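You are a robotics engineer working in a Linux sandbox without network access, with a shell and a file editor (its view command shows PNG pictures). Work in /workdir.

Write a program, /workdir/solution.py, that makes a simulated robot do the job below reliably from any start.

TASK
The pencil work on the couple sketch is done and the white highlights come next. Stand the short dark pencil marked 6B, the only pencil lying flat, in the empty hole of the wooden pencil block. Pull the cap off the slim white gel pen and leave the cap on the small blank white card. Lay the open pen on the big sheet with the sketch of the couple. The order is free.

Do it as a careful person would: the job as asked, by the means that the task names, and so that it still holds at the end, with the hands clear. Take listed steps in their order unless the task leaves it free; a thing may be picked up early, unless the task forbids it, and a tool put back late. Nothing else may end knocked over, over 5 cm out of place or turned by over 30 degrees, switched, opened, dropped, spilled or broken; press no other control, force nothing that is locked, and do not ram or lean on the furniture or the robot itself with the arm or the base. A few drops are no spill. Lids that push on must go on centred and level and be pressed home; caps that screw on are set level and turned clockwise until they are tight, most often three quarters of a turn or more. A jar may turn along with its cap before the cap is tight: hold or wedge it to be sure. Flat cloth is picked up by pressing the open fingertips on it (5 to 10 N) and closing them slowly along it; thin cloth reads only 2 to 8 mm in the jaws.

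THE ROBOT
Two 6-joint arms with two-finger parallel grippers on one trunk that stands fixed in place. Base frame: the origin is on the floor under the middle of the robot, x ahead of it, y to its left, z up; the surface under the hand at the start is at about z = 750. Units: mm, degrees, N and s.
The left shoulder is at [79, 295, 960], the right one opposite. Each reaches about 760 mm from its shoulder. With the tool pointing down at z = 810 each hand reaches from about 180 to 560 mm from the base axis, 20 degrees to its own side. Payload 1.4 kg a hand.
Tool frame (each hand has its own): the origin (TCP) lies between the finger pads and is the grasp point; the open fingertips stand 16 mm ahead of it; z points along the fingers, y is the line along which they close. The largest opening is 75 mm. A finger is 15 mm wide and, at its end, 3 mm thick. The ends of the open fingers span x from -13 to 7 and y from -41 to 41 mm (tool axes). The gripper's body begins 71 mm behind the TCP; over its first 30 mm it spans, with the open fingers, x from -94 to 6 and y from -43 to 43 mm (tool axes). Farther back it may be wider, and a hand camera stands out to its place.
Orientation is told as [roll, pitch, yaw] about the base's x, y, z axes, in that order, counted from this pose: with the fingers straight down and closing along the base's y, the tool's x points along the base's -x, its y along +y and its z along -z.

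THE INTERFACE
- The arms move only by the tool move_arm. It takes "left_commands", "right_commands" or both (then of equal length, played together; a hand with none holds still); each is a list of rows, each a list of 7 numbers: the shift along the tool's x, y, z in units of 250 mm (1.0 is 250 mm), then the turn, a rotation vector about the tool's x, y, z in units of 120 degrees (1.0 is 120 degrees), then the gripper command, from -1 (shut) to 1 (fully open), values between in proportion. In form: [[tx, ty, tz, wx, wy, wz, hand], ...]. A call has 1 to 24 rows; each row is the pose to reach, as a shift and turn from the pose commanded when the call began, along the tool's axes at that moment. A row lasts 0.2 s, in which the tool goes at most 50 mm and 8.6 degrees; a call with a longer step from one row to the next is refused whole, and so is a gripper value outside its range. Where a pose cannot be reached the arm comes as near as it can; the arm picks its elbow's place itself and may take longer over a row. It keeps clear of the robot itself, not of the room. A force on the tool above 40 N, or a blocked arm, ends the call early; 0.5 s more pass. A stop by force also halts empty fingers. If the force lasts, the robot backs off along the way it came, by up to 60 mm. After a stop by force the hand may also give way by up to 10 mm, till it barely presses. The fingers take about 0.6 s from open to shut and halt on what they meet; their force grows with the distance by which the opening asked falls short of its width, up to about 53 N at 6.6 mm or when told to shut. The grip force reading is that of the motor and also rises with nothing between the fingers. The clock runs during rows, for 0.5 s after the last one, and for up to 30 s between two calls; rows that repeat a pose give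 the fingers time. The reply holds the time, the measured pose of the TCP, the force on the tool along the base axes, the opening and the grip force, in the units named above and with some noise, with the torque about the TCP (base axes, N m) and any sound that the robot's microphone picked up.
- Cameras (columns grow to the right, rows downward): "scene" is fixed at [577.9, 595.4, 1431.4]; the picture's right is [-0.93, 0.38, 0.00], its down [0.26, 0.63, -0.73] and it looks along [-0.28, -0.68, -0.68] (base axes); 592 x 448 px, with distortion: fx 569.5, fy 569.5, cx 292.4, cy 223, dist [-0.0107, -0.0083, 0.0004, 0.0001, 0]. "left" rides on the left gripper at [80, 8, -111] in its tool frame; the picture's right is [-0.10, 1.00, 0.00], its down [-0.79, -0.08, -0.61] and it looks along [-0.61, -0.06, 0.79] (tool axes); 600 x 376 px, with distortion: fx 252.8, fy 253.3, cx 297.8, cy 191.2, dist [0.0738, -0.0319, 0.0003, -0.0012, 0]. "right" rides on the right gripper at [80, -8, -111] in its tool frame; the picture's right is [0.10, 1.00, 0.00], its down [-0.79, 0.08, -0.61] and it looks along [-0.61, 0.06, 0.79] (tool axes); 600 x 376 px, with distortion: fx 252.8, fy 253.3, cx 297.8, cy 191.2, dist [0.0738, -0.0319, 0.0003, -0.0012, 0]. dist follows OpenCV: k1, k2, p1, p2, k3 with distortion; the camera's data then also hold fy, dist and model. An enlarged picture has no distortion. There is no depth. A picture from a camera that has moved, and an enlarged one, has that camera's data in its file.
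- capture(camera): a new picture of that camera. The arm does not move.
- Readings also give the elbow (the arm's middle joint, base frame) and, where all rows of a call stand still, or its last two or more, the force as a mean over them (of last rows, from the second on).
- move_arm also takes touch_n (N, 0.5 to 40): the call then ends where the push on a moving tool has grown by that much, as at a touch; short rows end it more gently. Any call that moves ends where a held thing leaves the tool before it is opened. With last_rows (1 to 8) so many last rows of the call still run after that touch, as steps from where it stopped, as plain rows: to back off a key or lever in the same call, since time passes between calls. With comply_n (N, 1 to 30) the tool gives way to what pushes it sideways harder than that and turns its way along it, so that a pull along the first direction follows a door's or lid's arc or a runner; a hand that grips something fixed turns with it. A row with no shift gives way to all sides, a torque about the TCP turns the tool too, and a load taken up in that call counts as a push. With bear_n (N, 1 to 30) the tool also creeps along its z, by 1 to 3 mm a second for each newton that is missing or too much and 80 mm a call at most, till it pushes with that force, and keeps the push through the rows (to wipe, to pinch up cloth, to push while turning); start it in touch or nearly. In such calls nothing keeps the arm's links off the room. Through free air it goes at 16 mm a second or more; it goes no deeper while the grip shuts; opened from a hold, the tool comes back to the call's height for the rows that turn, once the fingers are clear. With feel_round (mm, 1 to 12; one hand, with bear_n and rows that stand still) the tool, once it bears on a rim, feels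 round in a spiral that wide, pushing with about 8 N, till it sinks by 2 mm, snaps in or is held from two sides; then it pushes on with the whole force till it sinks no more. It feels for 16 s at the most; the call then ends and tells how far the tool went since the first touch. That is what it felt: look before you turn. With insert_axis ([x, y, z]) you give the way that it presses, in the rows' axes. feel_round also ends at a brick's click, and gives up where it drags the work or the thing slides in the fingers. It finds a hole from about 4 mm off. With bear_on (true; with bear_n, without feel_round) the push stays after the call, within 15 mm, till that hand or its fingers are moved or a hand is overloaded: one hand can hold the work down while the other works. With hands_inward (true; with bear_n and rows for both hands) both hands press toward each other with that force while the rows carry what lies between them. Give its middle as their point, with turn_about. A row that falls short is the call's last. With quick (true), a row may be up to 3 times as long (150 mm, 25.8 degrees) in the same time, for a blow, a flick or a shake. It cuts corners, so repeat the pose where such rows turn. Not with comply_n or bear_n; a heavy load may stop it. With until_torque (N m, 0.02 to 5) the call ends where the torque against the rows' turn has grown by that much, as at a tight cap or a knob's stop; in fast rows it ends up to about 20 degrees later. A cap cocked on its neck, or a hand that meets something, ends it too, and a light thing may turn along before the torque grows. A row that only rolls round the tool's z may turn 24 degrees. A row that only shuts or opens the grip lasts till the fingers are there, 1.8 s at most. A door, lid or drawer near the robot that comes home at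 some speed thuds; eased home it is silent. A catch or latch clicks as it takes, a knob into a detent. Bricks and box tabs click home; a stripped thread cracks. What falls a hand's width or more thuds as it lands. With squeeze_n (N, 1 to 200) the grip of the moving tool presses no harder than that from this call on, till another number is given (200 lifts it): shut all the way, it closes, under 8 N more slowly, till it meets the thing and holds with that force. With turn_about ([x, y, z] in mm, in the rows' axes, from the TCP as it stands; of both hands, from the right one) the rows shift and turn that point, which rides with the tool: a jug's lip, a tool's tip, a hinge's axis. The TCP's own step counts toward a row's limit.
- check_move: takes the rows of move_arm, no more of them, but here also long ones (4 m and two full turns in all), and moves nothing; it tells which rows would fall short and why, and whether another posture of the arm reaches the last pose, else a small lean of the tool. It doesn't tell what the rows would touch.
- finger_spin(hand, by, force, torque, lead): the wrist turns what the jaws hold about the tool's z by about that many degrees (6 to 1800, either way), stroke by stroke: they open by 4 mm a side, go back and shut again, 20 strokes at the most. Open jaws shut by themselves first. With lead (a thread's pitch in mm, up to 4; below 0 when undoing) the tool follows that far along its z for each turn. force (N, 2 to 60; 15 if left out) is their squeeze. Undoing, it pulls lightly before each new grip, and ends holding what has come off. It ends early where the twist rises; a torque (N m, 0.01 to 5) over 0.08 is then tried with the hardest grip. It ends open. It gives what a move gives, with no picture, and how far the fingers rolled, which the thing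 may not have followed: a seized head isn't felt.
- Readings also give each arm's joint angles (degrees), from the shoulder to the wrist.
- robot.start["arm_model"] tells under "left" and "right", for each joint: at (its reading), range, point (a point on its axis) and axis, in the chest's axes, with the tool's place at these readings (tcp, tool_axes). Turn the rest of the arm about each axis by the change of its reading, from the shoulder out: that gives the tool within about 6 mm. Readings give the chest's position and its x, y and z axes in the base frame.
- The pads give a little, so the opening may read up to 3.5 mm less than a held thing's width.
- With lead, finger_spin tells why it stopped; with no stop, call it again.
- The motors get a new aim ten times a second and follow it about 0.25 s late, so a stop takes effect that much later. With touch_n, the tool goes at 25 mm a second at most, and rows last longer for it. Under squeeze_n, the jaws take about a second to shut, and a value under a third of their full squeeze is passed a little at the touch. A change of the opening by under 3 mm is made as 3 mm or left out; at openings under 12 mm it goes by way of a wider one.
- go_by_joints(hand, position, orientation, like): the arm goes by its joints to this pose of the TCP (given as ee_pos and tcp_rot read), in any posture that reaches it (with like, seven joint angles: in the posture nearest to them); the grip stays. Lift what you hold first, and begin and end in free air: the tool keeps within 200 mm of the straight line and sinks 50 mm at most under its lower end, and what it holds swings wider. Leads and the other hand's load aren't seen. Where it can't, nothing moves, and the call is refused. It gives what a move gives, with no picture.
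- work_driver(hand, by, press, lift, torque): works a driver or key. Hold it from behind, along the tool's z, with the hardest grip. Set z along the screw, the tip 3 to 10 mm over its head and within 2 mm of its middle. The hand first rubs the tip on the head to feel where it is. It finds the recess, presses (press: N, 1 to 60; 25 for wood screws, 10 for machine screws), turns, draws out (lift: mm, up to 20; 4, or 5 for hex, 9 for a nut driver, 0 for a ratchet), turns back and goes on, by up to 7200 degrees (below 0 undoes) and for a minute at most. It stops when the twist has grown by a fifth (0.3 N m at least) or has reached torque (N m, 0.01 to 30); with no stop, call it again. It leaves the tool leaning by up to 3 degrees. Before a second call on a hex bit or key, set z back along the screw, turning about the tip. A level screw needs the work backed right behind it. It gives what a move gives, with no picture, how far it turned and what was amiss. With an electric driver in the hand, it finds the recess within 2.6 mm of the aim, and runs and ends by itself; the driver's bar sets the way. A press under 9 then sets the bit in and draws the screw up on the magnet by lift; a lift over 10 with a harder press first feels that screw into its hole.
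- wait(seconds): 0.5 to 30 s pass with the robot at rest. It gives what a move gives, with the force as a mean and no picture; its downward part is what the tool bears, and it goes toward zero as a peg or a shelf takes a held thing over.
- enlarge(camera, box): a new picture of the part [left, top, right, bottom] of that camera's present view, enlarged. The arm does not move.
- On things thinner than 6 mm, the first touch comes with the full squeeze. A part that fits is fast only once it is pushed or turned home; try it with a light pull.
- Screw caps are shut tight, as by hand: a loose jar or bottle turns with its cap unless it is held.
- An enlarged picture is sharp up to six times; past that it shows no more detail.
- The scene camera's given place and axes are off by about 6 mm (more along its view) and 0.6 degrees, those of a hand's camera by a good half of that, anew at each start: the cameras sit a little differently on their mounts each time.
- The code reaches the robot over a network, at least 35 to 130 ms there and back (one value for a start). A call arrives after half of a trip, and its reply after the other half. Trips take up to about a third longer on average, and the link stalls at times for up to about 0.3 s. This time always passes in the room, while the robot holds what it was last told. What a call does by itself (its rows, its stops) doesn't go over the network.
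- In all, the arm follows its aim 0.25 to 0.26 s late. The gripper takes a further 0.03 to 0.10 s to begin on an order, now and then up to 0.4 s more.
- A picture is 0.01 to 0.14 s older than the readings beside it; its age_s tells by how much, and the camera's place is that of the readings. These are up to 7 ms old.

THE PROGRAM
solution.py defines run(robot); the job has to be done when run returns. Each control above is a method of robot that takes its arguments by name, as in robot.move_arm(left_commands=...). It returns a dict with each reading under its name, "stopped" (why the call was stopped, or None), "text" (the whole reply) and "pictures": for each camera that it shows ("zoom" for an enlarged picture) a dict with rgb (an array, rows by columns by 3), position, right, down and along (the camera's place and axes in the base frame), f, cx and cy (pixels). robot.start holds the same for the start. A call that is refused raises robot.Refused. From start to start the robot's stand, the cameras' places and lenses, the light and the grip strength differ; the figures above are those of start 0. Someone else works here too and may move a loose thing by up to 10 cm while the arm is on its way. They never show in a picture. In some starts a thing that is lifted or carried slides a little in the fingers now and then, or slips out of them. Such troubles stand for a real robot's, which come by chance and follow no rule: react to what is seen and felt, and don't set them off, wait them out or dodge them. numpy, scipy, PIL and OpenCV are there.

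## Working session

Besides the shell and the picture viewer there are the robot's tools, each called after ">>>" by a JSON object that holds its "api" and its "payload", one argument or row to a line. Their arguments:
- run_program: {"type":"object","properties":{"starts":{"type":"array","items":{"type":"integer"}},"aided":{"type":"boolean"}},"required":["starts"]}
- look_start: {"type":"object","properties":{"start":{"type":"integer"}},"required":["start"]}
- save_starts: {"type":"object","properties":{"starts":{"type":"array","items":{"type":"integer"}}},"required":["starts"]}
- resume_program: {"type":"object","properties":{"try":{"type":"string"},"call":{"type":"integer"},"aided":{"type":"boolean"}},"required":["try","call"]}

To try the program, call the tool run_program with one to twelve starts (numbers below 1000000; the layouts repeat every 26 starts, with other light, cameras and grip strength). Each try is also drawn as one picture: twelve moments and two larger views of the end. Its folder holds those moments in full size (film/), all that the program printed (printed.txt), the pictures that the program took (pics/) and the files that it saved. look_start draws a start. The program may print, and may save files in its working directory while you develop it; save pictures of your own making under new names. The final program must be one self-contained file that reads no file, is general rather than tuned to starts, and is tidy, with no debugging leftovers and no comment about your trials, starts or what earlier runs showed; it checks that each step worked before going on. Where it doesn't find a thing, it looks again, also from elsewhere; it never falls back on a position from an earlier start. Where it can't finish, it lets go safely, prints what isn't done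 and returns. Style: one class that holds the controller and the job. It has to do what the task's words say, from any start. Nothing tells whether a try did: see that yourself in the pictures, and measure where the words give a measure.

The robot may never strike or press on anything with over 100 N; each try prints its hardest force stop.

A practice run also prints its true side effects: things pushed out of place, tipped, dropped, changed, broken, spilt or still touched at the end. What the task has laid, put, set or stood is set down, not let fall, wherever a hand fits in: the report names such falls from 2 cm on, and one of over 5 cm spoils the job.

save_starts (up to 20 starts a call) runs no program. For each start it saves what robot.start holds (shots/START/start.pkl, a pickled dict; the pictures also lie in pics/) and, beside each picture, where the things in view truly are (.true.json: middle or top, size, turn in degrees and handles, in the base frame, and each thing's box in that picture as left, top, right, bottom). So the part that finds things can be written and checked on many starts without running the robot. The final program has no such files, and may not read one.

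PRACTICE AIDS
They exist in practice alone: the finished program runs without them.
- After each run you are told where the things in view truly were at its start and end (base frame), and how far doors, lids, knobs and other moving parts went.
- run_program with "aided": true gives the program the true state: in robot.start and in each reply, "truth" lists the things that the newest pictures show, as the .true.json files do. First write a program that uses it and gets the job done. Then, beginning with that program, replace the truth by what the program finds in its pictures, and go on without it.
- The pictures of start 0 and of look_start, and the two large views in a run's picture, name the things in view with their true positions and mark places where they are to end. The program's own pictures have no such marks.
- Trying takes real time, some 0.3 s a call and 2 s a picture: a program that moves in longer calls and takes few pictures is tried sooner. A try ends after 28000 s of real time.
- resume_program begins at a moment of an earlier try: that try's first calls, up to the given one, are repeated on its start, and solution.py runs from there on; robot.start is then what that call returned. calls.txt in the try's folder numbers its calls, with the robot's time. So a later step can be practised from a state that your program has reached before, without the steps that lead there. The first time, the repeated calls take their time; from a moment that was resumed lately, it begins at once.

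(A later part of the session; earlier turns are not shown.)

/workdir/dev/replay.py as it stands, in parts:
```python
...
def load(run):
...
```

View /tmp/m.png

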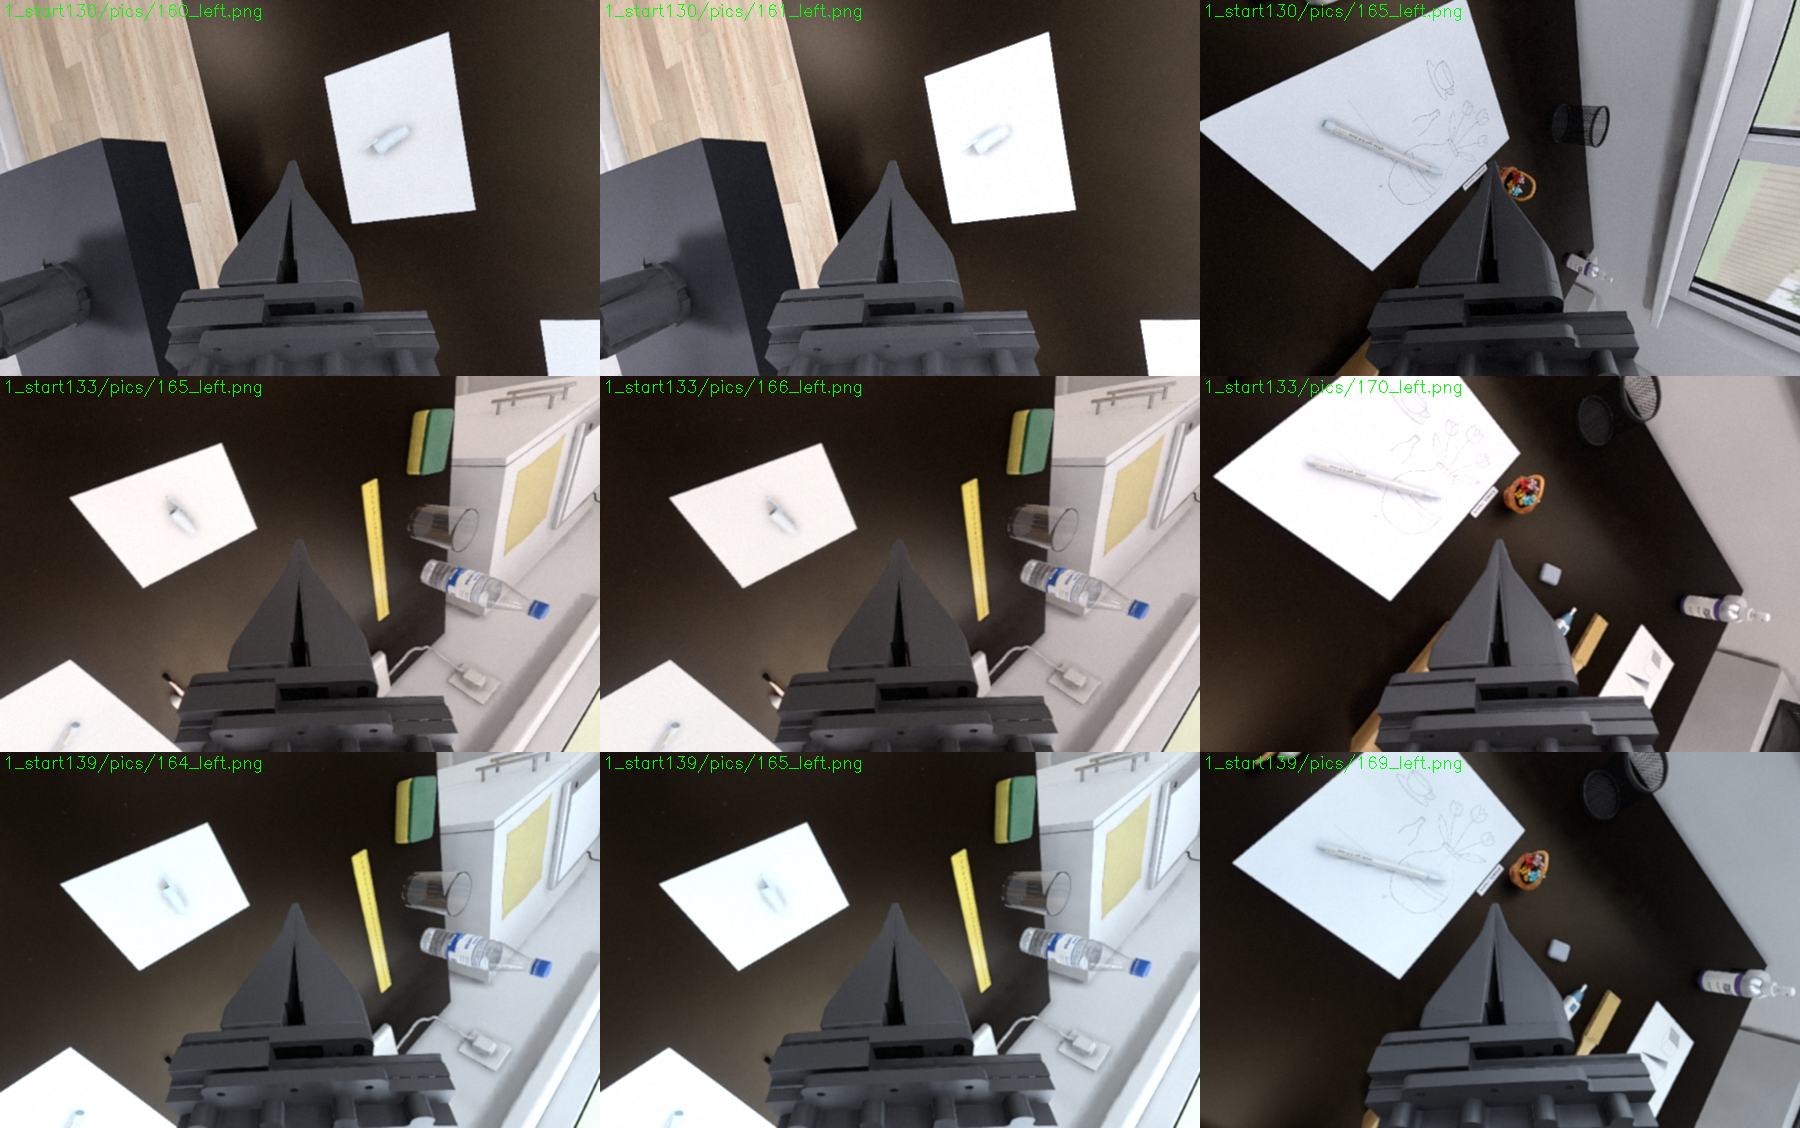

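View /workdir/runs/021_start133/film.png

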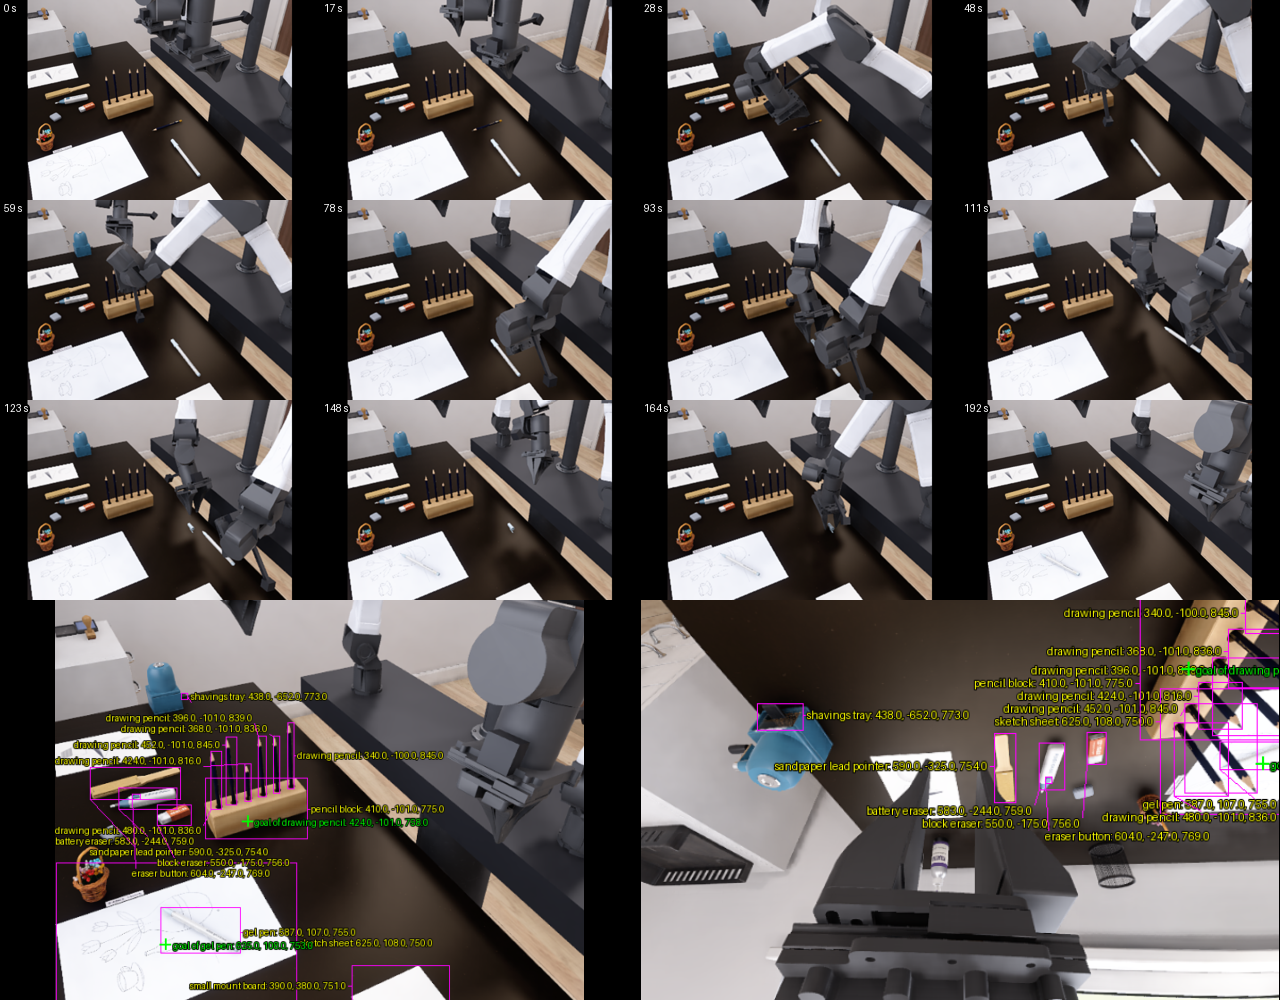

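```bash
cd /workdir && ls shots | head -30; python3 - <<'E'
import json,glob
f=sorted(glob.glob('shots/1/**/*scene*.true.json',recursive=True))
print(f)
d=json.load(open(f[0]))
print(json.dumps(d)[:3500])
E
for d in runs/021_start*; do echo $d $(wc -c < $d/printed.txt) $(md5sum < $d/solution.py); done
```

```text
0
1
10
11
12
13
14
15
16
17
18
19
2
20
21
22
23
24
25
26
27
28
29
3
30
31
32
33
34
35
['shots/1/pics/000_scene.true.json']
{"time_s": 0.0, "things": [{"name": "drawing pencil", "centre": [280.0, 0.0, 753.0], "size": [116.0, 8.0, 7.0], "yaw": 0.0, "tilt": 0, "foot_top_z": [750.0, 757.0], "box": [278, 259, 331, 271]}, {"name": "hole 4 of the pencil block", "top": [374.0, -150.0, 758.0], "size": [10.0, 10.0], "yaw": 0.0}, {"name": "gel pen", "centre": [300.0, 150.0, 755.0], "size": [10.0, 10.0, 150.0], "yaw": -90.0, "tilt": 89, "foot_top_z": [750.0, 761.0], "box": [259, 293, 283, 345]}, {"name": "sketch sheet", "centre": [575.0, 58.0, 750.0], "corners": [[724.0, -47.0, 750.0], [723.0, 163.0, 750.0], [426.0, 162.0, 750.0], [427.0, -48.0, 750.0]], "top_z": 750.0, "own_corners": [[426.0, 162.0, 750.0], [427.0, -48.0, 750.0], [724.0, -47.0, 750.0], [723.0, 163.0, 750.0]], "lies_open": 1.0, "box": [74, 216, 245, 306]}, {"name": "drawing pencil", "centre": [290.0, -150.0, 845.0], "size": [175.0, 8.0, 7.0], "yaw": 11.0, "tilt": 90, "foot_top_z": [758.0, 933.0], "box": [315, 170, 320, 206]}, {"name": "drawing pencil", "centre": [318.0, -150.0, 836.0], "size": [157.0, 8.0, 7.0], "yaw": -7.0, "tilt": 90, "foot_top_z": [758.0, 915.0], "box": [303, 159, 307, 204]}, {"name": "drawing pencil", "centre": [346.0, -150.0, 839.0], "size": [163.0, 8.0, 7.0], "yaw": -12.0, "tilt": 90, "foot_top_z": [758.0, 921.0], "box": [291, 154, 294, 202]}, {"name": "drawing pencil", "centre": [402.0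, -150.0, 845.0], "size": [175.0, 8.0, 7.0], "yaw": -1.0, "tilt": 90, "foot_top_z": [758.0, 933.0], "box": [266, 146, 270, 198]}, {"name": "pen cap", "centre": [300.0, 93.0, 757.0], "size": [13.0, 14.0, 45.0], "yaw": -90.0, "tilt": 89, "foot_top_z": [750.0, 764.0], "box": [275, 283, 287, 298]}, {"name": "drawing pencil", "centre": [430.0, -150.0, 836.0], "size": [157.0, 8.0, 7.0], "yaw": -1.0, "tilt": 90, "foot_top_z": [758.0, 915.0], "box": [254, 152, 259, 196]}, {"name": "pencil block", "centre": [360.0, -150.0, 775.0], "size": [180.0, 50.0, 50.0], "yaw": 0.0, "tilt": 0, "foot_top_z": [750.0, 800.0], "box": [249, 187, 328, 229]}, {"name": "small mount board", "centre": [340.0, 330.0, 751.0], "size": [148.0, 105.0, 2.0], "yaw": -90.0, "tilt": 0, "foot_top_z": [750.0, 752.0], "box": [172, 345, 262, 431]}, {"name": "blending brush", "centre": [595.0, 215.0, 754.0], "size": [176.0, 8.0, 8.0], "yaw": -179.0, "tilt": 0, "foot_top_z": [749.0, 758.0], "box": [76, 296, 159, 317]}, {"name": "blending stump", "centre": [611.0, 204.0, 755.0], "size": [135.0, 11.0, 11.0], "yaw": 180.0, "tilt": 0, "foot_top_z": [750.0, 761.0], "box": [82, 292, 145, 309]}, {"name": "block eraser", "centre": [500.0, -225.0, 756.0], "size": [58.0, 23.0, 12.0], "yaw": 10.0, "tilt": 0, "foot_top_z": [750.0, 762.0]}, {"name": "battery eraser", "centre": [533.0, -294.0, 759.0], "size": [107.0, 25.0, 18.0], "yaw": -6.0, "tilt": 0, "foot_top_z": [750.0, 768.0], "box": [223, 161, 255, 176]}]}
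runs/021_start130 0 6a41cee40b085d29271be90df99d2aee -
runs/021_start131 0 6a41cee40b085d29271be90df99d2aee -
runs/021_start132 0 6a41cee40b085d29271be90df99d2aee -
runs/021_start133 0 6a41cee40b085d29271be90df99d2aee -
runs/021_start136 0 6a41cee40b085d29271be90df99d2aee -
runs/021_start139 0 6a41cee40b085d29271be90df99d2aee -
runs/021_start142 0 6a41cee40b085d29271be90df99d2aee -
runs/021_start2417 0 6a41cee40b085d29271be90df99d2aee -
runs/021_start30518 0 6a41cee40b085d29271be90df99d2aee -
runs/021_start411222 0 6a41cee40b085d29271be90df99d2aee -
runs/021_start650007 0 6a41cee40b085d29271be90df99d2aee -
runs/021_start987654 0 6a41cee40b085d29271be90df99d2aee -
```

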